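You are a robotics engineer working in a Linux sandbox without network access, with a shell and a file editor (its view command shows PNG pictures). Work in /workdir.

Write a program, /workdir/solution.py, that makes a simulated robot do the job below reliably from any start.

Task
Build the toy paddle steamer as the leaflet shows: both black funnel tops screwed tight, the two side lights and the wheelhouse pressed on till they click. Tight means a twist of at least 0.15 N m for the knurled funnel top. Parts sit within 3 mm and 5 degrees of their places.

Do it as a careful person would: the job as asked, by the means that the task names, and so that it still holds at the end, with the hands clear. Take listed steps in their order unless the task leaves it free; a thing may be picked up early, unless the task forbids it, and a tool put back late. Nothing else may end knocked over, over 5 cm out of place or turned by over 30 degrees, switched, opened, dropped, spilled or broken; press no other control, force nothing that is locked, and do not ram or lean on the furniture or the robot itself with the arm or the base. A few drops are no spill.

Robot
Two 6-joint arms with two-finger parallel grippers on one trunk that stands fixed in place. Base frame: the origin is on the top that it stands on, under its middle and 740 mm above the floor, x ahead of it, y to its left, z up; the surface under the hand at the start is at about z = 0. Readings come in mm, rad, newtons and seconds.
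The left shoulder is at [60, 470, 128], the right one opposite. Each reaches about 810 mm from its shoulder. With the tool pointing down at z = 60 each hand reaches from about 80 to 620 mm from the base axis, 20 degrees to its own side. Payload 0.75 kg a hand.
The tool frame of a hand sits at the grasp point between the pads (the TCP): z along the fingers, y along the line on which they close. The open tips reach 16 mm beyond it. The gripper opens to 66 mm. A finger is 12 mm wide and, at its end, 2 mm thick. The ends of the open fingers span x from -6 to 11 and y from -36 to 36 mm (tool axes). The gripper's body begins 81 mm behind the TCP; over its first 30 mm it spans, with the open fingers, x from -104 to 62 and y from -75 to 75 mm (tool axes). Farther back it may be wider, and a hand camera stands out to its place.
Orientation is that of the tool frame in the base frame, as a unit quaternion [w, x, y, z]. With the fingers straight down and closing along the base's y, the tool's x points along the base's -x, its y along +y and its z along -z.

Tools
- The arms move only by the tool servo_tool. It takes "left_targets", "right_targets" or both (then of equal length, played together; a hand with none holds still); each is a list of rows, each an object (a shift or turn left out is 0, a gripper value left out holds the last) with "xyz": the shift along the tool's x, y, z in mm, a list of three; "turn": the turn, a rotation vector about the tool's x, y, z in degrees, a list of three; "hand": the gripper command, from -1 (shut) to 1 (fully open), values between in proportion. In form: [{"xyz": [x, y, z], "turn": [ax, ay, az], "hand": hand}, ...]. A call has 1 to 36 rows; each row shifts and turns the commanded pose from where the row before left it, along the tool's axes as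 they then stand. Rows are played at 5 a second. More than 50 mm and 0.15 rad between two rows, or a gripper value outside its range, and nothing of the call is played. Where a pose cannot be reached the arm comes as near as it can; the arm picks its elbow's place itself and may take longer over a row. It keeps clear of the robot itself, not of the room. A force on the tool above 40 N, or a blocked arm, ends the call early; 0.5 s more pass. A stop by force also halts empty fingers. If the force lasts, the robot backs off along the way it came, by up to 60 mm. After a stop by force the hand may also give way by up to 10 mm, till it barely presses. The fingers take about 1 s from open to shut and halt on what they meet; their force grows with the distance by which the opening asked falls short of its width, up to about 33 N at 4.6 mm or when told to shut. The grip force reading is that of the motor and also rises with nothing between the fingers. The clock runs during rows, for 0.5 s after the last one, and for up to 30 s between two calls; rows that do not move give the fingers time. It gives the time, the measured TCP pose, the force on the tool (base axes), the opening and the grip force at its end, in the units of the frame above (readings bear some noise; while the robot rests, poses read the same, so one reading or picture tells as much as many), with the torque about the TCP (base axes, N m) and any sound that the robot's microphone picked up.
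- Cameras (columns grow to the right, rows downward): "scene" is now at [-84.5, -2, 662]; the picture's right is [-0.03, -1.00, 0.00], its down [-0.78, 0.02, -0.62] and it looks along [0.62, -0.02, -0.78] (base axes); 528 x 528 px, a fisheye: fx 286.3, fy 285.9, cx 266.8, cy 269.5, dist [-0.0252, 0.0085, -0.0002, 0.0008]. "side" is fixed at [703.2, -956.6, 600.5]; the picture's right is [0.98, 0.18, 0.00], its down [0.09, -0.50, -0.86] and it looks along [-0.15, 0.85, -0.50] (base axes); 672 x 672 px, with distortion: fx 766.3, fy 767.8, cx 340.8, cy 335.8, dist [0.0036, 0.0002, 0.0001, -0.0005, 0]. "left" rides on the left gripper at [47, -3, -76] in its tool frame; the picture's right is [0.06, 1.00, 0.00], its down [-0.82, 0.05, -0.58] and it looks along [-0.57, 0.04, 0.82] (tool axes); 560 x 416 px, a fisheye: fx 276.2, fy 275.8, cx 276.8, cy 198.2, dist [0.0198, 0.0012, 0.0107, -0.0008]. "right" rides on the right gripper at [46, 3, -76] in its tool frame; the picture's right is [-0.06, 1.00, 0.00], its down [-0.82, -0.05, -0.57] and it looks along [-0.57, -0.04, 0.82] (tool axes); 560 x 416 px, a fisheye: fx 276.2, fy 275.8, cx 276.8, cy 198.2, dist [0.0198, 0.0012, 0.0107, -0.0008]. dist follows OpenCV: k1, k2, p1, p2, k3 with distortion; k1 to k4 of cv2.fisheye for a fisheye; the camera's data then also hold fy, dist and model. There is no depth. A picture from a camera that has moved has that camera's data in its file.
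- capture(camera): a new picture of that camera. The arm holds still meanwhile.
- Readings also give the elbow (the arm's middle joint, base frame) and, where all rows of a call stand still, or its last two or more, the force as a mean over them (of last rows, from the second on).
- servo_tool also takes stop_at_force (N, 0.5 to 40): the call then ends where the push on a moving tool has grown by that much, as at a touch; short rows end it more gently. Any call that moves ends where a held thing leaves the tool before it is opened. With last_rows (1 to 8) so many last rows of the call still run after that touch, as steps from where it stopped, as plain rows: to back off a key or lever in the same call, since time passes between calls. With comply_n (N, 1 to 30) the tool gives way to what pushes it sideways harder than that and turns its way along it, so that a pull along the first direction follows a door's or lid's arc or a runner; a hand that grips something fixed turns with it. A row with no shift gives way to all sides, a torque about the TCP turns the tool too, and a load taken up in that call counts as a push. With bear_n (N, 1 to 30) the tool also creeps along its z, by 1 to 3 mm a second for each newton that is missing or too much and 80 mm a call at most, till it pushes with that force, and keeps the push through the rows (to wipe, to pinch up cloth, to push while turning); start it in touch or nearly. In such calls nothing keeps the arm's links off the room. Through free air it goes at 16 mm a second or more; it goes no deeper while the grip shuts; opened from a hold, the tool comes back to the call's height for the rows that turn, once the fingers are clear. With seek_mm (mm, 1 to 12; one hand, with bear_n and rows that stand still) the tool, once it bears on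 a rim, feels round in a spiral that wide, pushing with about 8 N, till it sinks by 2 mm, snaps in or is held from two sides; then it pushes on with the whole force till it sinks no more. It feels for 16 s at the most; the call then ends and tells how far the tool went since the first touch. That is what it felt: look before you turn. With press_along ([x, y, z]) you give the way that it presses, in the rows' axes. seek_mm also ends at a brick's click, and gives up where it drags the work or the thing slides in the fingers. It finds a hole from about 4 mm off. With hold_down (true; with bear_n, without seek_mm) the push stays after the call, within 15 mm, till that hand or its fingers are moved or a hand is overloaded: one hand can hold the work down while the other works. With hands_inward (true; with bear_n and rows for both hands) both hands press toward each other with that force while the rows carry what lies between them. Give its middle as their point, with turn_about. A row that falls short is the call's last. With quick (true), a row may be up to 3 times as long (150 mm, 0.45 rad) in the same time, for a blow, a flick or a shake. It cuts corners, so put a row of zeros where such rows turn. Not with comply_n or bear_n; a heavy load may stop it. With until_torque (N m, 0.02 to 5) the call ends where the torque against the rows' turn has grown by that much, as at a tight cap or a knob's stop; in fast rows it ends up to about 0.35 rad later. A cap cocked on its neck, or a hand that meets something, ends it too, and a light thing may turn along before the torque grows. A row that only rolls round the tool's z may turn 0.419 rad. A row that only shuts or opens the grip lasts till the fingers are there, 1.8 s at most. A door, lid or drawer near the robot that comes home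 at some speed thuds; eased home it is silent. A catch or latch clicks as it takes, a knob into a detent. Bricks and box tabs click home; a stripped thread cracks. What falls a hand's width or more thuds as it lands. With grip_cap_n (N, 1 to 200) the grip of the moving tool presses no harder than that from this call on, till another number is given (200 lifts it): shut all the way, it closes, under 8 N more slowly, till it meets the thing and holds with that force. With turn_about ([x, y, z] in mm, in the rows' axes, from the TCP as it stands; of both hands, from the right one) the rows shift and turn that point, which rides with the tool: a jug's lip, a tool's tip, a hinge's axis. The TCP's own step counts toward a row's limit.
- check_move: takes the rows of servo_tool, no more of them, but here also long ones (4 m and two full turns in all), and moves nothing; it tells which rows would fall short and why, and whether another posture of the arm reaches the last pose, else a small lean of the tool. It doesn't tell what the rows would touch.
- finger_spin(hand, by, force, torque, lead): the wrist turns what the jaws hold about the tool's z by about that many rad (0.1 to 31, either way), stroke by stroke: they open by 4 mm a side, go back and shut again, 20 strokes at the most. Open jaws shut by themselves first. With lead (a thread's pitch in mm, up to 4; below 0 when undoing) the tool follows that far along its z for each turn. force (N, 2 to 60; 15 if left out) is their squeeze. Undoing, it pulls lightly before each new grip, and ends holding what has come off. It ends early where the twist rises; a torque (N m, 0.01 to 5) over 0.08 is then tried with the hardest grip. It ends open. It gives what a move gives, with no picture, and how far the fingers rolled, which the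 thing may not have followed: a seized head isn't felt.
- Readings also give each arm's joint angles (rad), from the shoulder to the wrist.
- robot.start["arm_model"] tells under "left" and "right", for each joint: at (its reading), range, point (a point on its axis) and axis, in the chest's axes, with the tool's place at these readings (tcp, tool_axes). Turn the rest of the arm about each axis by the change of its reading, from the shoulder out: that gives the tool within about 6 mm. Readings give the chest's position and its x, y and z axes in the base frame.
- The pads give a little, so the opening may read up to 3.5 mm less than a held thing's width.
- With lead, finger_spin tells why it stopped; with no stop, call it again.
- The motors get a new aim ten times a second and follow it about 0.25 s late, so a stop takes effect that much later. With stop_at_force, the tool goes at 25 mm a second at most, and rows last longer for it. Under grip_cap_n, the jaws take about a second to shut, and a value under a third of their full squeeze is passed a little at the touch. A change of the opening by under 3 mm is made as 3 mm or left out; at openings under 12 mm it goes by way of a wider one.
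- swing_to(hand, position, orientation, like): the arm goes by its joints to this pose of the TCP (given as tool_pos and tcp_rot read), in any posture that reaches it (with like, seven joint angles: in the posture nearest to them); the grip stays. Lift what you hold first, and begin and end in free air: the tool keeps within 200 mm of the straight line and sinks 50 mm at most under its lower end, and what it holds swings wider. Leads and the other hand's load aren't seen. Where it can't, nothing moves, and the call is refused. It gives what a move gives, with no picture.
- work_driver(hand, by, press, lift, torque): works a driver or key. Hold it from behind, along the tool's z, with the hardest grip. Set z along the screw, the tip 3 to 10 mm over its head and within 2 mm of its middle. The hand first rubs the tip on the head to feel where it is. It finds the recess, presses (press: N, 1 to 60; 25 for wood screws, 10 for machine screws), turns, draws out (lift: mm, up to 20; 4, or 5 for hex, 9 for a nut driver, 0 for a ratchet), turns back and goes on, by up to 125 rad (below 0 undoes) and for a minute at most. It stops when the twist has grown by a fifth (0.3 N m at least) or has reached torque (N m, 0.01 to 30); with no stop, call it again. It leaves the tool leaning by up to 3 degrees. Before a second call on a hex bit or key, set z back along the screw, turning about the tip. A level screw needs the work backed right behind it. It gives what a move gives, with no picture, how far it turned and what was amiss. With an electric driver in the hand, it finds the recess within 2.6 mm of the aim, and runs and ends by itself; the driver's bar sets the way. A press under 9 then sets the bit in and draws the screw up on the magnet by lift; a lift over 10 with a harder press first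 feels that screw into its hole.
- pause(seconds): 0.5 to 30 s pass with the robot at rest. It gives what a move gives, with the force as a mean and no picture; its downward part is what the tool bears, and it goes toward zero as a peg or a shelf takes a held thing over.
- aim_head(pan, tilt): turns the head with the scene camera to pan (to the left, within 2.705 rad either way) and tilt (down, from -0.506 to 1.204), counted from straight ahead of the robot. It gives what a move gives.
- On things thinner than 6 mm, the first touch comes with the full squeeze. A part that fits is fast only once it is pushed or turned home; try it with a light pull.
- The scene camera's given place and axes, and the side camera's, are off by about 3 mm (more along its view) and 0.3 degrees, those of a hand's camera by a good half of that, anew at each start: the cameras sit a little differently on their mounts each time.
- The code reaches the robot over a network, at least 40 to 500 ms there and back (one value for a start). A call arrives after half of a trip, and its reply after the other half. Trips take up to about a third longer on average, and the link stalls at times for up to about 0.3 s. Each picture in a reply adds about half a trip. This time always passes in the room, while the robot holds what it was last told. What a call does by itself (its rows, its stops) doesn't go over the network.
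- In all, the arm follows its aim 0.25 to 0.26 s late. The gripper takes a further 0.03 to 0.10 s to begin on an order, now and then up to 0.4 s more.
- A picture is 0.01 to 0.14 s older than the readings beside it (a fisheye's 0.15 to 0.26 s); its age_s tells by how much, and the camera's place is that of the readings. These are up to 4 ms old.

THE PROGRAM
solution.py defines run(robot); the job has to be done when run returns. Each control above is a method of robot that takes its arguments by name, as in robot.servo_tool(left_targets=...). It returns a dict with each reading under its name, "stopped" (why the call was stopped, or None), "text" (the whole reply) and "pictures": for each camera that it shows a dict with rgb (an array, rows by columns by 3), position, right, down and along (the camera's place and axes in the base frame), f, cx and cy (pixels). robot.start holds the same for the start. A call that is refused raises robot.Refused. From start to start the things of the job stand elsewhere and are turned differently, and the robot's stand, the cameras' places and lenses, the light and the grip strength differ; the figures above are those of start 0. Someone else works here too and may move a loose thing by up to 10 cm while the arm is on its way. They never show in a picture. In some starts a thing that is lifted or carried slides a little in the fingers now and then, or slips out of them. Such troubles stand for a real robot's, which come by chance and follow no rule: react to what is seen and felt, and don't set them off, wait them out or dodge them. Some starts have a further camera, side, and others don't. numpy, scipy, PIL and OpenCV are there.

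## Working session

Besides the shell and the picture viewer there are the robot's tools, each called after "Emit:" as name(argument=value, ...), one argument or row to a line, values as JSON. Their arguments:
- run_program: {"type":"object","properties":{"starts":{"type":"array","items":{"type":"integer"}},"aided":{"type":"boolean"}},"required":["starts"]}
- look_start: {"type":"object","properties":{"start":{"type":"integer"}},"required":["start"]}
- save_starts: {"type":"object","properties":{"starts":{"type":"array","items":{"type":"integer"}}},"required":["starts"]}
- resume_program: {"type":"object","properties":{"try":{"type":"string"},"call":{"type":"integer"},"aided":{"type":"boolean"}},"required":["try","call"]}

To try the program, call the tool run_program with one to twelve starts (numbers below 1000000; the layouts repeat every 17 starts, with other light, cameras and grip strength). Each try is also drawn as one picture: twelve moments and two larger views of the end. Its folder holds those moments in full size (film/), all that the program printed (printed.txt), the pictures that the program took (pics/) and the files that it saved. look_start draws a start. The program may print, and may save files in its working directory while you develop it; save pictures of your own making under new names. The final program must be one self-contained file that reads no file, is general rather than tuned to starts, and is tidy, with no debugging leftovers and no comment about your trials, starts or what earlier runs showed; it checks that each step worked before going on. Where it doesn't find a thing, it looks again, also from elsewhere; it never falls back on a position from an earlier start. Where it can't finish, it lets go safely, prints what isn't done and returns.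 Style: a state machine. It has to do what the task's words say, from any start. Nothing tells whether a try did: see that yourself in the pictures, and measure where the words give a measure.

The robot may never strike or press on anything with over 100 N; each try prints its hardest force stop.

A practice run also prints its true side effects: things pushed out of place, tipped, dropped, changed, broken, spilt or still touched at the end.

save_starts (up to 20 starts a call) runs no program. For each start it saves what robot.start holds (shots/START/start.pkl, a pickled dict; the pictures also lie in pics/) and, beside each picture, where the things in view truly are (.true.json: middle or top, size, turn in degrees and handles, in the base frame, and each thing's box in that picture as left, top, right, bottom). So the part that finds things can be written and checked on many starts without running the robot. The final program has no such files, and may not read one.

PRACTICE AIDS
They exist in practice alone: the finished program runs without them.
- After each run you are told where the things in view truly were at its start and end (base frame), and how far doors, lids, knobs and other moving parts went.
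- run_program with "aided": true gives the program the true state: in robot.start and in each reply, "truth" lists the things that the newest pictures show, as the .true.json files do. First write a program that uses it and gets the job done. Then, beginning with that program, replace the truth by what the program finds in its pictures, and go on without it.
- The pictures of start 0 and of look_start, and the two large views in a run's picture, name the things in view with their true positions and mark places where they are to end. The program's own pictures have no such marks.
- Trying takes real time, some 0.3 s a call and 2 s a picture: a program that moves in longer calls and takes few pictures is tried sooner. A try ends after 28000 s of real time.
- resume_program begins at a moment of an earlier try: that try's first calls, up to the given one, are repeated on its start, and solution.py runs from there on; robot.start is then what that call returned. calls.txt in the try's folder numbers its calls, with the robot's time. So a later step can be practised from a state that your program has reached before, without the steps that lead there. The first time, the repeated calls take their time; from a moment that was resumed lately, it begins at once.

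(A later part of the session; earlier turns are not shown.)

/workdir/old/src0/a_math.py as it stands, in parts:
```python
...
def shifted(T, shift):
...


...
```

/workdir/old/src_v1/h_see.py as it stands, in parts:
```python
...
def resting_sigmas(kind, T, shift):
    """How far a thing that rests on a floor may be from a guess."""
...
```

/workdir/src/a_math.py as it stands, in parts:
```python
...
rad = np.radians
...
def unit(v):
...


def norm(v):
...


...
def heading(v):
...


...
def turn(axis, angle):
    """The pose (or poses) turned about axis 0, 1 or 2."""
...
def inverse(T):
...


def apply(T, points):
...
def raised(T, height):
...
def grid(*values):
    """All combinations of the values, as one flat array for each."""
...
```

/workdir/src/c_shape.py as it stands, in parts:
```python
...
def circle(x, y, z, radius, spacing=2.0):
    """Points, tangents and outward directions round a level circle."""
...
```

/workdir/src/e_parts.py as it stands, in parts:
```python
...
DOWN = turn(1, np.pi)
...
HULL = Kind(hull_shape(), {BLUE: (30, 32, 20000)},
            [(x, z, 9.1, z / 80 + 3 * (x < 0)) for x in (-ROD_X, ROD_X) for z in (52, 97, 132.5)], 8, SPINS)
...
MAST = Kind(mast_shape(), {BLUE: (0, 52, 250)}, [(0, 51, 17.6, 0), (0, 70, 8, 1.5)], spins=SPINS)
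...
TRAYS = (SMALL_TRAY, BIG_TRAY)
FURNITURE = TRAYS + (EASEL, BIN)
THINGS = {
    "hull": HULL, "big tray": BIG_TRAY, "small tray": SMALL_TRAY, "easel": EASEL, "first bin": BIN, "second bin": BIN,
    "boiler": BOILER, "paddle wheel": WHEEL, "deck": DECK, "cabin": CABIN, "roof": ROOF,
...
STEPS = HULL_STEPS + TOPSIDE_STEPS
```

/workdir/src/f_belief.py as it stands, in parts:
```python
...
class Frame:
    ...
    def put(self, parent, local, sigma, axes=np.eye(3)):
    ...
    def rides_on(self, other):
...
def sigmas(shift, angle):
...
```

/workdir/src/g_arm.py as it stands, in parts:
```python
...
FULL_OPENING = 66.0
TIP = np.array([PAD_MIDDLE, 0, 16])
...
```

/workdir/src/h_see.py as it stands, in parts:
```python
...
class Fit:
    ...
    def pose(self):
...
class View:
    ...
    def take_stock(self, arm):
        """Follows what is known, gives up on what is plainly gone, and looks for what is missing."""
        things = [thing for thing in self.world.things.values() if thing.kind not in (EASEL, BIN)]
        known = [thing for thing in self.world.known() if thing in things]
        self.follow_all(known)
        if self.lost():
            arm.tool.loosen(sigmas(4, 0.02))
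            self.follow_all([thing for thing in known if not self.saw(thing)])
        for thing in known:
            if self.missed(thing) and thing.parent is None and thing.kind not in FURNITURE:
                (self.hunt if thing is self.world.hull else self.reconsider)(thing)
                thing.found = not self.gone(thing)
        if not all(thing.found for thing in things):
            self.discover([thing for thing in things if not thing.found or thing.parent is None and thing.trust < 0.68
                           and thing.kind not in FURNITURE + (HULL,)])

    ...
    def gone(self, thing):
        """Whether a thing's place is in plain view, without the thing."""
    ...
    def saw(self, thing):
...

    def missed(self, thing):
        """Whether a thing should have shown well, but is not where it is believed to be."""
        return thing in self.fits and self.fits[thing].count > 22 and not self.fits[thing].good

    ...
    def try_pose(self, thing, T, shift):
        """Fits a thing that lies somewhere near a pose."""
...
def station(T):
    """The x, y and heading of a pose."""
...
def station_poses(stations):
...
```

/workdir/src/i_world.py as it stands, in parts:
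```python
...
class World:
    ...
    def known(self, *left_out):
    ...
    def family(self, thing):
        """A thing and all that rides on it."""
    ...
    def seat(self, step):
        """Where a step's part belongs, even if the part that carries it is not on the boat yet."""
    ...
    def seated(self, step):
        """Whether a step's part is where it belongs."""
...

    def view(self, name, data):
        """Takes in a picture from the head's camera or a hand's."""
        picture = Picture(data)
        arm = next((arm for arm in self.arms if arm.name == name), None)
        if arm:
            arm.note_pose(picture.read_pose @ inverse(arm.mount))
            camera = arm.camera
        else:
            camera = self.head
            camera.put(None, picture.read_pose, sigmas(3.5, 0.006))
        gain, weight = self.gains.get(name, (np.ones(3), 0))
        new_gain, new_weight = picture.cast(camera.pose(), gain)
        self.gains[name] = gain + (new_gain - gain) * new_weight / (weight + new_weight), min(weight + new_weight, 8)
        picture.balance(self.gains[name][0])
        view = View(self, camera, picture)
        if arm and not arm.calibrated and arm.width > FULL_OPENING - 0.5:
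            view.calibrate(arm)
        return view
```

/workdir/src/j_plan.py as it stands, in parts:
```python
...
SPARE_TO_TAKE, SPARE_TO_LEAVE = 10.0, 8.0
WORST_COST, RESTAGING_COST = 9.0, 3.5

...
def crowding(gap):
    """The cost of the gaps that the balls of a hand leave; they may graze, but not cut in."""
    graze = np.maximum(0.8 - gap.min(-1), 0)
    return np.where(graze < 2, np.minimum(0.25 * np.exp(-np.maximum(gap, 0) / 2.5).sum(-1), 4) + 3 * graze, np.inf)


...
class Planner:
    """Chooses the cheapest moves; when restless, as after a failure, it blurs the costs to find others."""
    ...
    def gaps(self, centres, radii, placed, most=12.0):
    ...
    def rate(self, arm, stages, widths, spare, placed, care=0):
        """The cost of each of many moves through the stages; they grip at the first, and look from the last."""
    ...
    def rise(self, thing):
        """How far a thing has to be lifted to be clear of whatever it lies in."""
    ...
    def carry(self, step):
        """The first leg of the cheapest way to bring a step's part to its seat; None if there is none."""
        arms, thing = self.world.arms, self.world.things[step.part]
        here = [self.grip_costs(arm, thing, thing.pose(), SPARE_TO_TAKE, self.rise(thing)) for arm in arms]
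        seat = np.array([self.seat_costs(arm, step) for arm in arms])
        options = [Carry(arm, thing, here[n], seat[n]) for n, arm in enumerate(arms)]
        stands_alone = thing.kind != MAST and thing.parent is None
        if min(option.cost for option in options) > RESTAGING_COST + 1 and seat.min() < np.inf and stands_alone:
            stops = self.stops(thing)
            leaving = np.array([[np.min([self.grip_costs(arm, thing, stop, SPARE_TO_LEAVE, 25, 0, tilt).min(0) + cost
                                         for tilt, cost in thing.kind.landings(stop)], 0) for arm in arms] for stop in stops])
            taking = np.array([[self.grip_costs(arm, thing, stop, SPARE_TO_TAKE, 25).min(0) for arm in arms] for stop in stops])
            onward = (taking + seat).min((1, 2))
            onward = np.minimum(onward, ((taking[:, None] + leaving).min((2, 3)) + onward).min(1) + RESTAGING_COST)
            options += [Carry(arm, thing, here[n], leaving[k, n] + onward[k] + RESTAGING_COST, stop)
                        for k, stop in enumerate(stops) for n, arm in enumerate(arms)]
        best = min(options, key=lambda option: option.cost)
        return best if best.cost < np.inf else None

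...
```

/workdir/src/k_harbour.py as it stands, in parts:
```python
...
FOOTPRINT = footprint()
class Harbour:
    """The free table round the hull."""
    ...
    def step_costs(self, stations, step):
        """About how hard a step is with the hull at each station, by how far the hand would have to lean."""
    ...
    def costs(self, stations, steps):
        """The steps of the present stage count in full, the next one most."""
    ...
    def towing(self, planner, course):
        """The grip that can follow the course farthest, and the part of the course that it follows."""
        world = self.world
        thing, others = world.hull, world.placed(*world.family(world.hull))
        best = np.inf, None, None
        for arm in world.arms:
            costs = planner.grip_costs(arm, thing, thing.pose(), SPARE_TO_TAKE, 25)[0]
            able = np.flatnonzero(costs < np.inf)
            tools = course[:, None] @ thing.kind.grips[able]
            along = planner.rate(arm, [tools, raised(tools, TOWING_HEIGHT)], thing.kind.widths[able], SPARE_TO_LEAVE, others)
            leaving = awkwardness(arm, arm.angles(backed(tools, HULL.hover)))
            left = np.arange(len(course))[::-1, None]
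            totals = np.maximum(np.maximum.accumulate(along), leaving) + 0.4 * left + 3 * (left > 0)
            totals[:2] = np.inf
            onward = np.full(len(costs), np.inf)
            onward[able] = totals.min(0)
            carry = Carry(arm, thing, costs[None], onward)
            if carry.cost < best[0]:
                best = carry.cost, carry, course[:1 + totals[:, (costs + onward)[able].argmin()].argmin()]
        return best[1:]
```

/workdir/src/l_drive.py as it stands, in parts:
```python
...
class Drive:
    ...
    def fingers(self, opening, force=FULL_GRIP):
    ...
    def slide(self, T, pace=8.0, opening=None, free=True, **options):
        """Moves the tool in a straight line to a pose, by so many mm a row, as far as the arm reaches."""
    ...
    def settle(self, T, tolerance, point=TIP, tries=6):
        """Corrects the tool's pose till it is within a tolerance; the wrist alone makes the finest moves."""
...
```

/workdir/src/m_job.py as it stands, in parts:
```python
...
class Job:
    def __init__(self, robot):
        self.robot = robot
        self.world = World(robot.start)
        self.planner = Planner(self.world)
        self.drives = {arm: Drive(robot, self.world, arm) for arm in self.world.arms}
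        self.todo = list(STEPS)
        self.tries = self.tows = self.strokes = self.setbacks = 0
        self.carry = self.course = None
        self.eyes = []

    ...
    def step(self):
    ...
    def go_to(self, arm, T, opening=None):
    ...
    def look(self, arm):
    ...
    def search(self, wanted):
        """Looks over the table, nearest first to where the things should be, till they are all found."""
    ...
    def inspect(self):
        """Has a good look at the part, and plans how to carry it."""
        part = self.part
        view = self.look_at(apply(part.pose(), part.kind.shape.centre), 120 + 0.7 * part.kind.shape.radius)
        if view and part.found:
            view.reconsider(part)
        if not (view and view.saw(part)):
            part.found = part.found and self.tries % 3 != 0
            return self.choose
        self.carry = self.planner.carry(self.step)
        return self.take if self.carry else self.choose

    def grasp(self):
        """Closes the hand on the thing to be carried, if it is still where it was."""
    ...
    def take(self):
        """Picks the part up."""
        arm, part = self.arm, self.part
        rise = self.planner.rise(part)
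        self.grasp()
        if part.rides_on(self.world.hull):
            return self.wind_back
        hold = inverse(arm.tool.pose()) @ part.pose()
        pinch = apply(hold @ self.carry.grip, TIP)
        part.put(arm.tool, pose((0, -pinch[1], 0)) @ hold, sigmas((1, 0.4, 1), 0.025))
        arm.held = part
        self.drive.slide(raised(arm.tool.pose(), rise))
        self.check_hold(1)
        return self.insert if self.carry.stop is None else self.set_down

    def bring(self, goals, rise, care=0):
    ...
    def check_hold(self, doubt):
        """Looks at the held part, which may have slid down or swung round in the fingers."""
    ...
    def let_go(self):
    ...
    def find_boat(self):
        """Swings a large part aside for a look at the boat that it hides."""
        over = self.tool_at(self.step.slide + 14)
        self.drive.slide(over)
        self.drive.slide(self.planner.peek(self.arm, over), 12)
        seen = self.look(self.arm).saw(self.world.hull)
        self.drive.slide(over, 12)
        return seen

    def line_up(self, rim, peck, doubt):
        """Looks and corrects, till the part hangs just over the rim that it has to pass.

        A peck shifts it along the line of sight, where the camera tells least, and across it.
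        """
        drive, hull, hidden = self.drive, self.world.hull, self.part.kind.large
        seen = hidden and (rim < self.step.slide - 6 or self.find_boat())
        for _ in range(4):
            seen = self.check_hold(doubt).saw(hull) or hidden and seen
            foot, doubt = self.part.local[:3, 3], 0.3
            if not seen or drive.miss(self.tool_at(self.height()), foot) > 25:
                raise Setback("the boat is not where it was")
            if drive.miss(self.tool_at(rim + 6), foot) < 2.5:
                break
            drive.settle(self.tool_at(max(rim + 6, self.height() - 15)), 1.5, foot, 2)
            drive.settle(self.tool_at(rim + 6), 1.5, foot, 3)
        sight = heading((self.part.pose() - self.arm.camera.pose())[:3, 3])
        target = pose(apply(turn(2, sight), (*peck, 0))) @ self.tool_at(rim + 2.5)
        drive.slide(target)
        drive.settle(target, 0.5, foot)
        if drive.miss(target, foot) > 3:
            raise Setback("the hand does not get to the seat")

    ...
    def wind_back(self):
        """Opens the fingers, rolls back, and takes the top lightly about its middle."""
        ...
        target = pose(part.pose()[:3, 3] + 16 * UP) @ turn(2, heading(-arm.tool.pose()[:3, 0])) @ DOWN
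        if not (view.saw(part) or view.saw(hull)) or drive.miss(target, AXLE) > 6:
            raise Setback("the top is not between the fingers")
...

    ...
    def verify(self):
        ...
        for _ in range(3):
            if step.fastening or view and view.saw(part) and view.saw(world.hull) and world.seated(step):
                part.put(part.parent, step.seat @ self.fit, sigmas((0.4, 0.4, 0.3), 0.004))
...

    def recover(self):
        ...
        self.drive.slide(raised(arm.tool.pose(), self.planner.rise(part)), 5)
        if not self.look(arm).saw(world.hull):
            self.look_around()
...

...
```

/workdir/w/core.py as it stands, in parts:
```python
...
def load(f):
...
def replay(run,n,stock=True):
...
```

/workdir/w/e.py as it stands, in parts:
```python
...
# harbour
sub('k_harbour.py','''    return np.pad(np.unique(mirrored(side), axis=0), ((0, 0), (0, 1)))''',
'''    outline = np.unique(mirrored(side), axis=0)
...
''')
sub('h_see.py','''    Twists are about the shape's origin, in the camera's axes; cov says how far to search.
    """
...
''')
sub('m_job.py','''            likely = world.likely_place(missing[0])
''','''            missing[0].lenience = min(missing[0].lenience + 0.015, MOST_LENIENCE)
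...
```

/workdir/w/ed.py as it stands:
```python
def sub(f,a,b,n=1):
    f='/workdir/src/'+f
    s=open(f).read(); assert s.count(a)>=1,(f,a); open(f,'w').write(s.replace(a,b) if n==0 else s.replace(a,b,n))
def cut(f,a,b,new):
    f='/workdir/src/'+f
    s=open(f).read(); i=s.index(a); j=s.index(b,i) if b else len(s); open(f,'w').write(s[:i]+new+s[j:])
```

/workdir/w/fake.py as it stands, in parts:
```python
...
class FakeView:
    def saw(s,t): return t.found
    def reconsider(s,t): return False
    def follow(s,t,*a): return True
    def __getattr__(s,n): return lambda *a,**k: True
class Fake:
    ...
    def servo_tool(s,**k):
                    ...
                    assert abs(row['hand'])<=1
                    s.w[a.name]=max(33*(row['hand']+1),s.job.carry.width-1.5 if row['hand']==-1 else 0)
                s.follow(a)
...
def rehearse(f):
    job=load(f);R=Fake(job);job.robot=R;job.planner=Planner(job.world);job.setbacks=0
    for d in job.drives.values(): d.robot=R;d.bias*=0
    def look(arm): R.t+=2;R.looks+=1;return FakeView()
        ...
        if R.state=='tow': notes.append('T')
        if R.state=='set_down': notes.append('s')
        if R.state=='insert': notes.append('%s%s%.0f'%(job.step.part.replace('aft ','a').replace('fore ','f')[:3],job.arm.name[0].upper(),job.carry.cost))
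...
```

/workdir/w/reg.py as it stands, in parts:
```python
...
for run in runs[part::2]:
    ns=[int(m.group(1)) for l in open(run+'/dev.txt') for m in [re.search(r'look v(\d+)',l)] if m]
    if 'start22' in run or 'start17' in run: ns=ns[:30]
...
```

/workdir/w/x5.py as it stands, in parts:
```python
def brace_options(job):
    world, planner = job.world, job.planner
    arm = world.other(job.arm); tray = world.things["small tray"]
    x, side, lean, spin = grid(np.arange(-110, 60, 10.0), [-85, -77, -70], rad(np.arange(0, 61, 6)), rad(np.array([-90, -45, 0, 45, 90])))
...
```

```bash
cd /workdir/w; python - <<'E'
from ed import *
# hysteresis for placing
sub('j_plan.py','WORST_COST, RESTAGING_COST = 9.0, 3.5','WORST_COST, RESTAGING_COST, BRUSHING_COST = 9.0, 3.5, 100.0\nRAKE = 60.0')
sub('j_plan.py','''    """The cost of the gaps that the balls of a hand leave; they may graze, but not cut in."""
    graze = np.maximum(0.8 - gap.min(-1), 0)
    return np.where(graze < 2, np.minimum(0.25 * np.exp(-np.maximum(gap, 0) / 2.5).sum(-1), 4) + 3 * graze, np.inf)
''','''    """The cost of the gaps that the balls of a hand leave; no move is planned that would brush against something."""
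    graze = np.maximum(0.8 - gap.min(-1), 0)
    cost = np.minimum(0.25 * np.exp(-np.maximum(gap, 0) / 2.5).sum(-1), 4) + 3 * graze + BRUSHING_COST * (graze > 2)
    return np.where(graze < 4.5, cost, np.inf)
''')
sub('j_plan.py','return best if best.cost < np.inf else None','''return best if best.cost < BRUSHING_COST else None

    def raking(self, thing):
        """An arm, a tool pose with the fingertips on top of a thing, and a shift that draws it out into the open."""
        T, kind, placed = thing.pose(), thing.kind, self.world.placed(thing)
        crown = np.r_[apply(T, kind.shape.centre)[:2], apply(T, kind.probes)[:, 2].max()]
        bearing, lean = grid(rad(np.arange(0, 360, 20)), rad(np.arange(0, 56, 9)))
        shifts = RAKE * turn(2, bearing)[:, :3, 0]
        way = pose(np.multiply.outer((0.15, 0.5, 1), shifts)) @ raised(T, 3)
        room = gaps(placed, apply(way, kind.probes), 0, 40.0).min(-1)
        best = BRUSHING_COST, None, None, None
        for arm in self.world.arms:
            out = crown - arm.shoulder[:3, 3]
            tools = pose(crown) @ turn(2, heading(out)) @ turn(1, -lean) @ DOWN @ pose(-TIP)
            cost = self.rate(arm, [raised(tools, 6), raised(pose(shifts) @ tools, 6), raised(tools, 35)], 0, 0, placed)
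            cost += np.where(room.min(0) > -1, shifts @ unit(out) / 25 - room[1:].sum(0) / 20, np.inf)
            if cost.min() < best[0]:
                best = cost.min(), arm, tools[cost.argmin()], shifts[cost.argmin()]
        return best[1:]''')
sub('j_plan.py','and seat.min() < np.inf and','and seat.min() < BRUSHING_COST and')
sub('k_harbour.py','best = np.inf, None, None','best = BRUSHING_COST, None, None')
sub('k_harbour.py','able = np.flatnonzero(costs < np.inf)','able = np.flatnonzero(costs < BRUSHING_COST)')
sub('m_job.py','''        return self.take if self.carry else self.choose
''','''        if self.carry:
            return self.take
        return self.rake if part.parent is None and part.kind is not MAST and self.tries % 2 == 0 else self.choose

    def rake(self):
        """Draws a part that no grip can get at out into the open, under the tips of the shut fingers."""
        part = self.part
        arm, tool, shift = self.planner.raking(part)
        if arm is None:
            return self.choose
        drive, hold = self.drives[arm], inverse(part.pose()) @ tool
        self.go_to(arm, raised(tool, 35), FULL_OPENING)
        if not self.look(arm).saw(part) or norm((part.pose() @ hold - tool)[:3, 3]) > 12:
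            return self.choose
        tool = pose((part.pose() @ hold - tool)[:3, 3]) @ tool
        drive.fingers(0)
        drive.settle(raised(tool, 8), 1.5)
        drive.slide(raised(tool, -3), 3, free=False)
        touched = arm.tool.pose()
        drive.slide(pose(shift) @ raised(touched, -7), 4, free=False)
        moved = pose((arm.tool.pose() - touched)[:3, 3] * (1, 1, 0)) @ part.pose()
        part.put(None, moved, resting_sigmas(part.kind, moved, 8))
        drive.slide(raised(arm.tool.pose(), 35), 5, free=False)
        return self.inspect
''')
# a part that brings its tray along
sub('m_job.py','''        rise = self.planner.rise(part)
        self.grasp()
''','''        rise, tray = self.planner.rise(part), self.world.tray_wall_under(part)
        self.grasp()
''')
sub('m_job.py','''        self.drive.slide(raised(arm.tool.pose(), rise))
        self.check_hold(1)
        return self.insert if self.carry.stop is None else self.set_down
''','''        self.lifted_from = arm.tool.pose()
        self.drive.slide(raised(self.lifted_from, 15 if tray else rise))
        view = self.check_hold(1)
        if tray and view.rose(tray, (arm.tool.pose() - self.lifted_from)[:3, 3]):
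            return self.put_back
        return self.insert if self.carry.stop is None else self.set_down

    def put_back(self):
        """Leaves a part that is stuck fast on its tray where it was; without it the boat cannot be built."""
        print("The", self.step.part, "is stuck on its tray.")
        self.drive.slide(raised(self.lifted_from, -2), 3, free=False)
        self.part.put(None, self.part.pose(), sigmas(2, 0.03))
        self.let_go()
        return self.finish
''')
sub('m_job.py','self.carry = self.course = None','self.carry = self.course = self.lifted_from = None')
sub('i_world.py','''    def view(self, name, data):''','''    def tray_wall_under(self, thing):
        """The tray whose wall a thing stands astride of, if any."""
        foot = apply(thing.pose(), (0, 0, 5))[None]
        return next((tray for tray in self.known() if tray.kind in TRAYS and gaps([tray.placed()], foot, 0)[0] < 2.5), None)

    def view(self, name, data):''')
sub('h_see.py','''    def missed(self, thing):''','''    def saw_boat(self, *left_out):
        """Whether the hull showed, or a large part that sits on it."""
        return any(self.saw(thing) for thing in self.world.family(self.world.hull) if thing.kind.large and thing not in left_out)

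    def rose(self, thing, shift):
        """Whether a thing has plainly come along with a hand that was shifted."""
        stayed, came = (self.try_pose(thing, T, 1) for T in (thing.pose(), pose(shift) @ thing.pose()))
        return came.good and came.score > stayed.score + 0.1

    def missed(self, thing):''')
sub('h_see.py','''            if self.missed(thing) and thing.parent is None and thing.kind not in FURNITURE:
                (self.hunt if thing is self.world.hull else self.reconsider)(thing)
                thing.found = not self.gone(thing)
''','''            excused = self.saw_boat() if thing.kind is HULL else thing.kind in FURNITURE or thing.parent is not None
            if self.missed(thing) and not excused:
                (self.hunt if thing.kind is HULL else self.reconsider)(thing)
                thing.found = not self.gone(thing)
''')
sub('m_job.py','seen = self.look(self.arm).saw(self.world.hull)','seen = self.look(self.arm).saw_boat()')
sub('m_job.py','drive, hull, hidden = self.drive, self.world.hull, self.part.kind.large','drive, hidden = self.drive, self.part.kind.large')
sub('m_job.py','self.check_hold(doubt).saw(hull) or','self.check_hold(doubt).saw_boat() or')
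sub('m_job.py','(view.saw(part) or view.saw(hull))','(view.saw(part) or view.saw_boat())')
sub('m_job.py','view.saw(world.hull) and world.seated(step)','view.saw_boat(part) and world.seated(step)')
sub('m_job.py','if not self.look(arm).saw(world.hull):','if not self.look(arm).saw_boat():')
E
cat > t32.py <<'E'
from core import *
job=load(sorted(glob.glob('../runs/011_start2/s*_choose.pkl'))[0]);w=job.world;job.planner=Planner(w)
w.hull.local=station_poses(np.array([380,80,rad(90)]))
for n in('green light','red light','aft funnel','fore funnel','aft top'): w.things[n].found=False
a,T,s=job.planner.raking(w.things['fore top']);print(a.name,T[:3,3],T[:3,2],s)
# the stuck light: test on the recorded lifts
import core
run='../runs/021_start22'
for l in open(run+'/dev.txt'):
    if 'TAKE green' in l or ('look' in l and 150<int(l[1:].split()[0])<175): print(l[:150].rstrip())
E
python t32.py
```

```text
left [653.96  81.84  27.85] [ 0.59 -0.39 -0.71] [-45.96 -38.57   0.  ]
[152 265]   look v031 left wheelho:0.57 captain:0.77 greenli:0.72 smalltr:0.53
[155 277]   look v032 left foretop:0.93 sailor:0.76 wheelho:0.78 captain:0.60 liferin:0.80 afttop:0.94 smalltr:0.43
[155 277] TAKE green light try 2.0 h -29.4 [354.8 -66.8  88. ]
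[158 281]   look v033 left captain:0.63 wheelho:0.59 greenli:0.80 smalltr:0.66
[164 289]   look v034 left captain:0.00! greenli:0.48 smalltr:0.25!
[167 295]   look v035 left hull:0.60 boiler:0.69 greenli:0.42! forefun:0.00! foretop:0.00! bigtray:0.70 smalltr:0.08!
[170 299]   look v036 left hull:0.71 boiler:0.77 greenli:0.40! foretop:0.00! bigtray:0.68 smalltr:0.12!
[173 303]   look v037 left hull:0.60 greenli:0.54 foretop:0.00! paddlew:0.16! captain:0.03!
[201 360] TAKE green light try 4.0 h -36.5 [392.8 -37.3 100.4]
```

```bash
cd /workdir/w; cat > t33.py <<'E'
from core import *
import re
for d in sorted(glob.glob('../runs/01[14]_*')+glob.glob('../runs/021_*')):
    job=load(sorted(glob.glob(d+'/s*_choose.pkl'))[0]);w=job.world
    r=[t.name for t in w.known() if t.kind not in FURNITURE and w.tray_wall_under(t)]
    if r: print(d,r)
for run in ('021_start22','021_start20','021_start23'):
  L=open('../runs/'+run+'/dev.txt').read().split('\n')
  for i,l in enumerate(L):
    if 'TAKE' in l and any(k in l for k in('light','funnel','top','ring')):
        c=int(l[1:].split()[0]);looks=[x for x in L[i+1:i+22] if 'look v' in x][:2]
        if len(looks)<2 or 'INSPECT' in ' '.join(L[i:L.index(looks[1])]): continue
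        n=int(re.search(r'look v(\d+)',looks[1]).group(1))
        job,view=replay(run,n);tray=job.world.things['small tray']
        sl=[x for x in L[i:L.index(looks[1])] if 'slide' in x][-1]
        v=[float(x) for x in re.findall(r'-?\d+\.\d*',sl.split('by')[1])[:6]];shift=np.array(v[:3])+v[3:]
        a,b=(view.try_pose(tray,T,1) for T in (tray.pose(),pose(shift)@tray.pose()))
        print(run,n,job.part.name,shift.round(),'%.2f %d | %.2f %d'%(a.score,a.count,b.score,b.count),view.rose(tray,shift))
        if run.endswith('22'): break
E
python t33.py
```

```text
../runs/011_start1 ['mast']
../runs/011_start2 ['mast']
../runs/011_start4 ['mast']
../runs/011_start5 ['mast']
../runs/014_start0 ['mast']
../runs/014_start10 ['mast']
../runs/014_start11 ['mast']
../runs/014_start12 ['mast']
../runs/014_start13 ['mast']
../runs/014_start14 ['mast']
../runs/014_start15 ['mast']
../runs/014_start16 ['mast']
../runs/014_start6 ['mast']
../runs/014_start7 ['mast']
../runs/014_start8 ['mast']
../runs/014_start9 ['mast']
../runs/021_start17 ['mast']
../runs/021_start18 ['mast']
../runs/021_start20 ['mast']
../runs/021_start21 ['mast']
../runs/021_start22 ['mast']
../runs/021_start23 ['mast']
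../runs/021_start24 ['mast']
../runs/021_start25 ['mast']
../runs/021_start26 ['mast']
../runs/021_start28 ['mast']
../runs/021_start29 ['mast']
../runs/021_start30 ['mast']
021_start22 34 green light [-1.  0. 22.] 0.11 49 | 0.11 31 False
021_start20 37 green light [ 0.  0. 22.] 0.73 27 | 0.41 22 False
021_start20 42 green light [-3. -0. 23.] 0.66 34 | 0.00 18 False
021_start20 47 green light [-1.  2. 22.] 0.50 66 | 0.04 63 False
021_start20 53 red light [ 2. -0. 26.] 0.70 61 | 0.03 37 False
021_start20 86 aft funnel [-0.  1. 22.] 0.54 124 | 0.14 103 False
021_start20 115 aft funnel [-2.  2. 22.] 0.49 90 | 0.03 111 False
021_start20 121 fore funnel [-2.  1. 42.] 0.51 42 | 0.00 0 False
021_start20 129 aft top [-2.  0. 22.] 0.64 78 | 0.11 71 False
021_start20 140 fore top [-1. -0. 22.] 0.53 26 | 0.00 15 False
021_start20 171 life ring [-0. -1. 22.] 0.63 39 | 0.18 32 False
021_start23 36 green light [ 0.  0. 26.] 0.60 73 | 0.05 43 False
021_start23 41 green light [-2.  0. 21.] 0.69 74 | 0.06 73 False
021_start23 47 red light [ 1. -2. 25.] 0.48 82 | 0.00 31 False
021_start23 52 red light [-1. -1. 22.] 0.70 113 | 0.06 101 False
021_start23 82 aft funnel [-0.  2. 24.] 0.60 67 | 0.03 70 FalseTraceback (most recent call last):
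  File "/workdir/w/t33.py", line 15, in <module>
    sl=[x for x in L[i:L.index(looks[1])] if 'slide' in x][-1]
       ~~~~~~~~~~~~~~~~~~~~~~~~~~~~~~~~~~~~~~~~~~~~~~~~~~~^^^^
IndexError: list index out of range
```

```bash
cd /workdir/w; python - <<'E'
from ed import *
cut('h_see.py','    def rose(self, thing, shift):','    def missed(self, thing):','''    def left_its_place(self, thing):
        fit = self.try_pose(thing, thing.pose(), 1)
        return fit.count > 22 and not fit.good

''')
sub('m_job.py','''        self.lifted_from = arm.tool.pose()
        self.drive.slide(raised(self.lifted_from, 15 if tray else rise))
        view = self.check_hold(1)
        if tray and view.rose(tray, (arm.tool.pose() - self.lifted_from)[:3, 3]):
''','''        self.lifted_from = arm.tool.pose()
        self.drive.slide(raised(self.lifted_from, rise))
        view = self.check_hold(1)
        if tray and view.left_its_place(tray):
''')
cut('i_world.py','    def tray_wall_under(self, thing):','    def view(self, name, data):','''    def tray_wall_under(self, thing):
        """The tray whose wall a thing stands astride of, if any."""
        for tray in self.known():
            foot = apply(inverse(tray.pose()), thing.pose()[:3, 3])
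            if tray.kind in TRAYS and foot[2] < 9 and abs((np.abs(foot) - tray.kind.shape.high)[:2].max() + 1.5) < 5:
                return tray if thing.pose()[2, 2] > 0.9 and thing.kind.round else None
        return None

''')
E
cat > t33.py <<'E'
from core import *
for f in [sorted(glob.glob(d+'/s*_choose.pkl'))[0] for d in sorted(glob.glob('../runs/01[14]_*')+glob.glob('../runs/021_*'))]+['../runs/023_start22/s0155_take.pkl']:
    job=load(f);w=job.world
    r=[t.name for t in w.known() if t.kind not in FURNITURE and w.tray_wall_under(t)]
    if r or 'start22' in f or 'start5' in f: print(f,r,w.things['green light'].pose()[:3,2:].T.round(1),w.things['small tray'].pose()[:3,3])
E
python t33.py
```

```text
../runs/011_start5/s0060_choose.pkl [] [[ -0.8   0.6   0. ]
 [658.5  91.8   7.8]] [552.28 200.53   0.03]
../runs/021_start22/s0053_choose.pkl [] [[ -0.8   0.6   0. ]
 [655.5  91.5   7.8]] [549.32 199.76   0.01]
../runs/023_start22/s0155_take.pkl ['green light'] [[  0.    0.    1. ]
 [644.3 100.1   3.9]] [549.24 199.23  -0.02]
```

```bash
cd /workdir/w; python - <<'E'
from ed import *
cut('i_world.py','    def tray_wall_under(self, thing):','    def view(self, name, data):','''    def tray_wall_under(self, thing):
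        """The tray whose wall a round thing stands astride of, if any."""
        T = thing.pose()
        for tray in self.known() if thing.kind.round and T[2, 2] > 0.9 and T[2, 3] < 9 else ():
            beyond = np.abs(apply(inverse(tray.pose()), T[:3, 3])) - tray.kind.shape.high
            if tray.kind in TRAYS and -6.5 < beyond[:2].max() < 3.5:
                return tray
        return None

''')
s=open('fake.py').read()
s=s.replace("    def reconsider(s,t): return False\n","    def reconsider(s,t): return False\n    def left_its_place(s,t): return False\n").replace("        if R.state=='set_down'","        if R.state=='rake': notes.append('RAKE')\n        if R.state=='set_down'").replace("s.job.carry.width-1.5 if row['hand']==-1 else 0","s.job.carry.width-1.5 if row['hand']==-1 and s.job.carry else 0")
open('fake.py','w').write(s)
E
(timeout 560 python fake.py 011_start2 014_start10 014_start14 > f1.txt 2>&1 &  timeout 560 python fake.py 021_start17 014_start15 014_start16 > f2.txt 2>&1; wait); cut -c1-420 f1.txt f2.txt
```

```text
Traceback (most recent call last):
  File "/workdir/w/fake.py", line 66, in <module>
    if d!='-v': rehearse(d if d.endswith('pkl') else sorted(glob.glob(f'/workdir/runs/{d}/s*_choose.pkl'))[0])
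                ~~~~~~~~^^^^^^^^^^^^^^^^^^^^^^^^^^^^^^^^^^^^^^^^^^^^^^^^^^^^^^^^^^^^^^^^^^^^^^^^^^^^^^^^^^^^^^
  File "/workdir/w/fake.py", line 60, in rehearse
    try: state=state()
               ~~~~~^^
  File "m_job.py", line 401, in start_thread
  File "dev.py", line 69, in new
    out = old(self, *a, **k)
  File "l_drive.py", line 89, in roll
AttributeError: 'Drive' object has no attribute 'drags'
021_start17 t 1001 looks 136 cpu 115 T boiR2 padR1 s greL3 s redL1 decR3 cabR1 rooR1 T afuL2 T ffuL1 T s s atoR1 T s ftoL1 T wheL1 T s saiR2 capL2 lifL2 masL1 {('aft top', 'start_thread', 'aft top'): np.float64(-0.8), ('aft top', 'wind_back', 'aft top'): np.float64(-2.1), ('fore top', 'start_thread', 'fore top'): np.float64(-0.8), ('fore top', 'wind_back', 'fore top'): np.float64(-1.6)}
Traceback (most recent call last):
  File "/workdir/w/fake.py", line 66, in <module>
    if d!='-v': rehearse(d if d.endswith('pkl') else sorted(glob.glob(f'/workdir/runs/{d}/s*_choose.pkl'))[0])
                ~~~~~~~~^^^^^^^^^^^^^^^^^^^^^^^^^^^^^^^^^^^^^^^^^^^^^^^^^^^^^^^^^^^^^^^^^^^^^^^^^^^^^^^^^^^^^^
  File "/workdir/w/fake.py", line 60, in rehearse
    try: state=state()
               ~~~~~^^
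  File "m_job.py", line 401, in start_thread
  File "dev.py", line 69, in new
    out = old(self, *a, **k)
  File "l_drive.py", line 89, in roll
AttributeError: 'Drive' object has no attribute 'drags'
```

```bash
cd /workdir/w; sed -i 's/d.robot=R;d.bias\*=0/d.robot=R;d.bias*=0;d.drags=[]/; s/s.state in(.press.,.screw.)/s.state in("press","screw","start_thread","wind_back")/' fake.py
(timeout 570 python fake.py 011_start2 014_start10 014_start14 011_start4 > f1.txt 2>&1 &  timeout 570 python fake.py 014_start15 014_start16 014_start13 > f2.txt 2>&1; wait); cut -c1-420 f1.txt f2.txt
```

```text
011_start2 t 879 looks 122 cpu 91 T boiR2 padR1 s greL2 s redL1 decR2 cabR4 rooR1 afuL5 ffuL2 T atoL1 RAKE s ftoL1 wheL3 saiL4 capL1 lifL1 masL1 {('green light', 'take', 'small tray'): np.float64(-0.7), ('fore top', 'rake', 'fore top'): np.float64(-8.2)}
014_start10 t 817 looks 113 cpu 55 T boiR2 padR1 s greL3 s redL3 decR4 cabR2 rooR2 T afuL1 ffuL1 T atoL1 ftoL1 wheL1 saiL2 capL2 lifL2 masL1 
014_start14 t 812 looks 118 cpu 64 T boiR2 padR1 s s greL1 s redL1 decR4 cabR1 rooR1 T afuL1 ffuL1 atoL1 ftoL1 wheL1 saiL3 capL1 lifL1 masL1 
011_start4 t 810 looks 115 cpu 90 T boiR2 padR1 greL10 s s redL1 decR5 cabR3 rooR2 T afuL1 T ffuL1 atoL1 ftoL2 wheL1 saiL5 capL1 lifL2 masL1 {('red light', 'take', 'hull'): np.float64(-0.8), ('red light', 'take', 'small tray'): np.float64(-0.5), ('life ring', 'insert', 'deck'): np.float64(-0.5), ('life ring', 'release', 'deck'): np.float64(-0.5)}
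014_start15 t 828 looks 117 cpu 63 T boiR2 padR2 s s greL1 s redL1 decR3 cabR2 rooR1 T afuL1 ffuL1 atoL1 ftoL1 wheL1 saiL4 capL2 lifL1 masL1 
014_start16 t 1081 looks 143 cpu 140 T boiR2 padR1 s greR4 s redR5 decR2 cabR2 rooR1 T T afuL4 ffuL2 T s s atoR1 T s s ftoR1 T wheL3 T s saiR5 T capL2 lifL3 masL1 {('green light', 'take', 'small tray'): np.float64(-0.9)}
Not done: fore top, wheelhouse, sailor, captain, life ring, mast
014_start13 t 1117 looks 136 cpu 121 T T boiR2 padR1 s s greR2 s redL9 decR3 cabR2 rooR1 T afuL2 ffuL1 T s s atoR1 RAKE RAKE RAKE RAKE RAKE RAKE RAKE RAKE RAKE RAKE RAKE RAKE RAKE RAKE RAKE RAKE RAKE RAKE RAKE RAKE RAKE {('fore top', 'rake', 'fore top'): np.float64(-8.3), ('fore top', 'rake', 'small tray'): np.float64(-2.3)}
```

```bash
cd /workdir/w; python - <<'E'
from ed import *
sub('m_job.py','''        drive.slide(raised(arm.tool.pose(), 35), 5, free=False)
        return self.inspect
''','''        drive.slide(raised(arm.tool.pose(), 35), 5, free=False)
        return self.choose
''')
E
(timeout 570 python fake.py 014_start13 -v > f1.txt 2>&1 &  timeout 570 python fake.py 014_start16 -v > f2.txt 2>&1; wait); for f in f1 f2; do grep "plan\|course\|towing" $f.txt | grep -v "course None cost now [012]\." | cut -c1-150 | tail -32; echo; done
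```

```text
  course None cost now 31.9 0.6s
  plan aft funnel left cost 2.4 lean 30 griptilt 30 w 23.6 at [455. 247.  41.] stop None 0.3s
  course None cost now 30.2 0.6s
  plan fore funnel left cost 1.1 lean 20 griptilt 20 w 23.6 at [453. 167.  41.] stop None 0.4s
  course (8, [array([452.,  -5., 117.]), array([416., -89.,  93.])]) cost now 125.6 0.6s
  towing hull left cost 6.8 lean 30 griptilt 30 w 9.1 at [438.  21. 141.] stop None (8, [array([452.,  -5., 117.]), array([416., -89.,  93.])])
  course None cost now 31.0 0.6s
  plan aft top left cost 14.0 lean 10 griptilt 10 w 28.5 at [520. 251.  23.] stop (array([530.,   0.,   0.]), array([0., 0., 1.])) 7.9s
  course None cost now 21.9 0.5s
  plan aft top right cost 7.8 lean 40 griptilt 40 w 28.5 at [530.  -7.  16.] stop (array([ 330., -320.,    0.]), array([0., 0., 1.])) 8.2s
  course None cost now 21.9 0.6s
  plan aft top right cost 1.0 lean 0 griptilt 0 w 28.5 at [ 330. -320.   19.] stop None 0.2s
  course None cost now 35.5 0.6s
  plan None 0.2s
  course None cost now 35.5 0.6s
  plan None 0.2s
  course None cost now 35.5 0.6s
  plan None 0.2s
  course None cost now 35.5 0.6s
  plan None 0.3s
  course None cost now 35.5 0.6s
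  plan None 0.2s
  course None cost now 35.5 0.6s
  plan None 0.3s
  course None cost now 35.5 0.6s
  plan None 0.2s
  course None cost now 35.5 0.6s
  plan None 0.2s
  course None cost now 35.5 0.6s
  plan None 0.2s
  course None cost now 35.5 0.6s
  plan None 0.2s

  course None cost now 34.2 0.6s
  plan aft funnel left cost 3.7 lean 39 griptilt 40 w 23.6 at [392. 122.  36.] stop None 0.3s
  course None cost now 31.9 0.6s
  plan fore funnel left cost 2.1 lean 30 griptilt 30 w 23.6 at [453. 134.  41.] stop None 0.3s
  course (26, [array([533.,  37., 179.]), array([425., -95.,  89.])]) cost now 309.2 0.6s
  towing hull left cost 8.9 lean 50 griptilt 50 w 9.1 at [501.  38. 140.] stop None (26, [array([533.,  37., 179.]), array([425., -95.,  89.])])
  course None cost now 31.7 0.6s
  plan aft top left cost 15.1 lean 10 griptilt 10 w 28.5 at [527. 145.  23.] stop (array([550.,   0.,   0.]), array([0., 0., 1.])) 7.6s
  course None cost now 22.6 0.6s
  plan aft top right cost 9.1 lean 40 griptilt 40 w 28.5 at [550.  -7.  16.] stop (array([ 330., -340.,    0.]), array([0., 0., 1.])) 7.3s
  course None cost now 22.6 0.6s
  plan aft top right cost 1.0 lean 0 griptilt 0 w 28.5 at [ 330. -340.   19.] stop None 0.2s
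  course (4, [array([426., -95.,  89.]), array([ 414., -131.,   83.])]) cost now 40.0 0.6s
  towing hull right cost 3.8 lean 10 griptilt 10 w 9.1 at [428. -66. 141.] stop None (4, [array([426., -95.,  89.]), array([ 414., -131.,   83.])])
  course None cost now 22.6 0.6s
  plan fore top left cost 15.4 lean 10 griptilt 10 w 28.5 at [466. 190.  23.] stop (array([550.,   0.,   0.]), array([0., 0., 1.])) 7.7s
  course None cost now 13.5 0.6s
  plan fore top right cost 9.2 lean 40 griptilt 40 w 28.5 at [550.  -7.  16.] stop (array([ 530., -240.,    0.]), array([0., 0., 1.])) 7.6s
  course None cost now 13.5 0.6s
  plan fore top right cost 1.0 lean 0 griptilt 0 w 28.5 at [ 530. -240.   19.] stop None 0.2s
  course (12, [array([ 414., -132.,   83.]), array([510., -24., 149.])]) cost now 14.0 0.6s
  towing None None
  plan wheelhouse left cost 2.8 lean 30 griptilt 30 w 32.8 at [560. 256.  29.] stop None 0.2s
  course (12, [array([ 414., -132.,   83.]), array([510., -24., 149.])]) cost now 11.5 0.5s
  towing None None
  plan sailor left cost 10.5 lean 30 griptilt 30 w 18.5 at [580. 117.  30.] stop (array([550.,   0.,   0.]), array([0., 0., 1.])) 14.2s
  plan sailor right cost 5.3 lean 40 griptilt 40 w 18.5 at [550. -11.  21.] stop None 14.3s
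  course (6, [array([ 414., -132.,   83.]), array([462., -72., 113.])]) cost now 3.0 0.5s
  towing None None
  plan captain left cost 1.6 lean 20 griptilt 20 w 18.5 at [492.  72.  26.] stop None 0.7s
  plan life ring left cost 2.8 lean 10 griptilt 10 w 34.0 at [643. 258.  22.] stop None 0.6s
  plan mast left cost 1.0 lean 20 griptilt 20 w 17.6 at [455. 259.  68.] stop None 0.3s
```

```bash
cd /workdir/w; cat > t34.py <<'E'
from core import *
import sys
ims=[]
for d in sys.argv[1:]:
    job=load(sorted(glob.glob(f'../runs/{d}/s*_choose.pkl'))[0]);w=job.world
    for s in STEPS[:9]: w.things[s.part].put(w.hull,s.seat,0);w.things[s.part].found=True
    H=Harbour(w)
    im=np.full((450,500,3),255,np.uint8)
    px=lambda p:(int(250-p[1]/2),int(440-p[0]/1.8))
    for t in w.known():
        if t.rides_on(w.hull): continue
        P=apply(t.pose(),t.kind.probes)
        for p in P: cv2.circle(im,px(p),1,(0,0,200) if p[2]>60 else (120,120,120),-1)
    x,y,h=grid(np.arange(230,620,12.),np.arange(-360,360,12.),rad(np.arange(0,360,6.)))
    S=np.c_[x,y,h];room=np.concatenate([H.room(p) for p in np.array_split(S,20)]);S=S[room>4]
    c=H.costs(S,STEPS[9:]);a=H.step_costs(S,STEPS[9]);b=H.step_costs(S,STEPS[10])
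    o=np.argsort(c)[:1];print(d,[(S[k]*(1,1,57.3)).round() for k in o],c[o],a[o],b[o], 'easel',station(w.things['easel'].pose()).round(),'tray',station(w.things['small tray'].pose()).round(),'bin',station(w.things['first bin'].pose()).round())
    for s in S[c<c.min()+5]: cv2.circle(im,px(s),2,(0,160,0),-1)
    for p in apply(station_poses(S[o[0]]),FOOTPRINT): cv2.circle(im,px(p),1,(255,0,0),-1)
    for sh in (470,-470): cv2.circle(im,px((60,sh)),5,(0,0,0),-1)
    cv2.putText(im,d,(5,15),0,.5,(0,0,0));ims.append(im)
cv2.imwrite('t.png',np.hstack(ims))
E
python t34.py 014_start13 014_start16 021_start17
```

```text
014_start13 [array([254., 348.,  30.])] [0.] [0.] [0.] easel [151. -31.   0.] tray [551. 249.   0.] bin [336. 560.  -0.]
014_start16 [array([266., 312.,   6.])] [0.] [0.] [0.] easel [153. -46.  -0.] tray [550. 196.  -0.] bin [336. 505.   0.]
021_start17 [array([242., 312., 186.])] [0.] [0.] [0.] easel [119.  39.  -0.] tray [551. 294.  -0.] bin [ 331. -631.   -0.]
```

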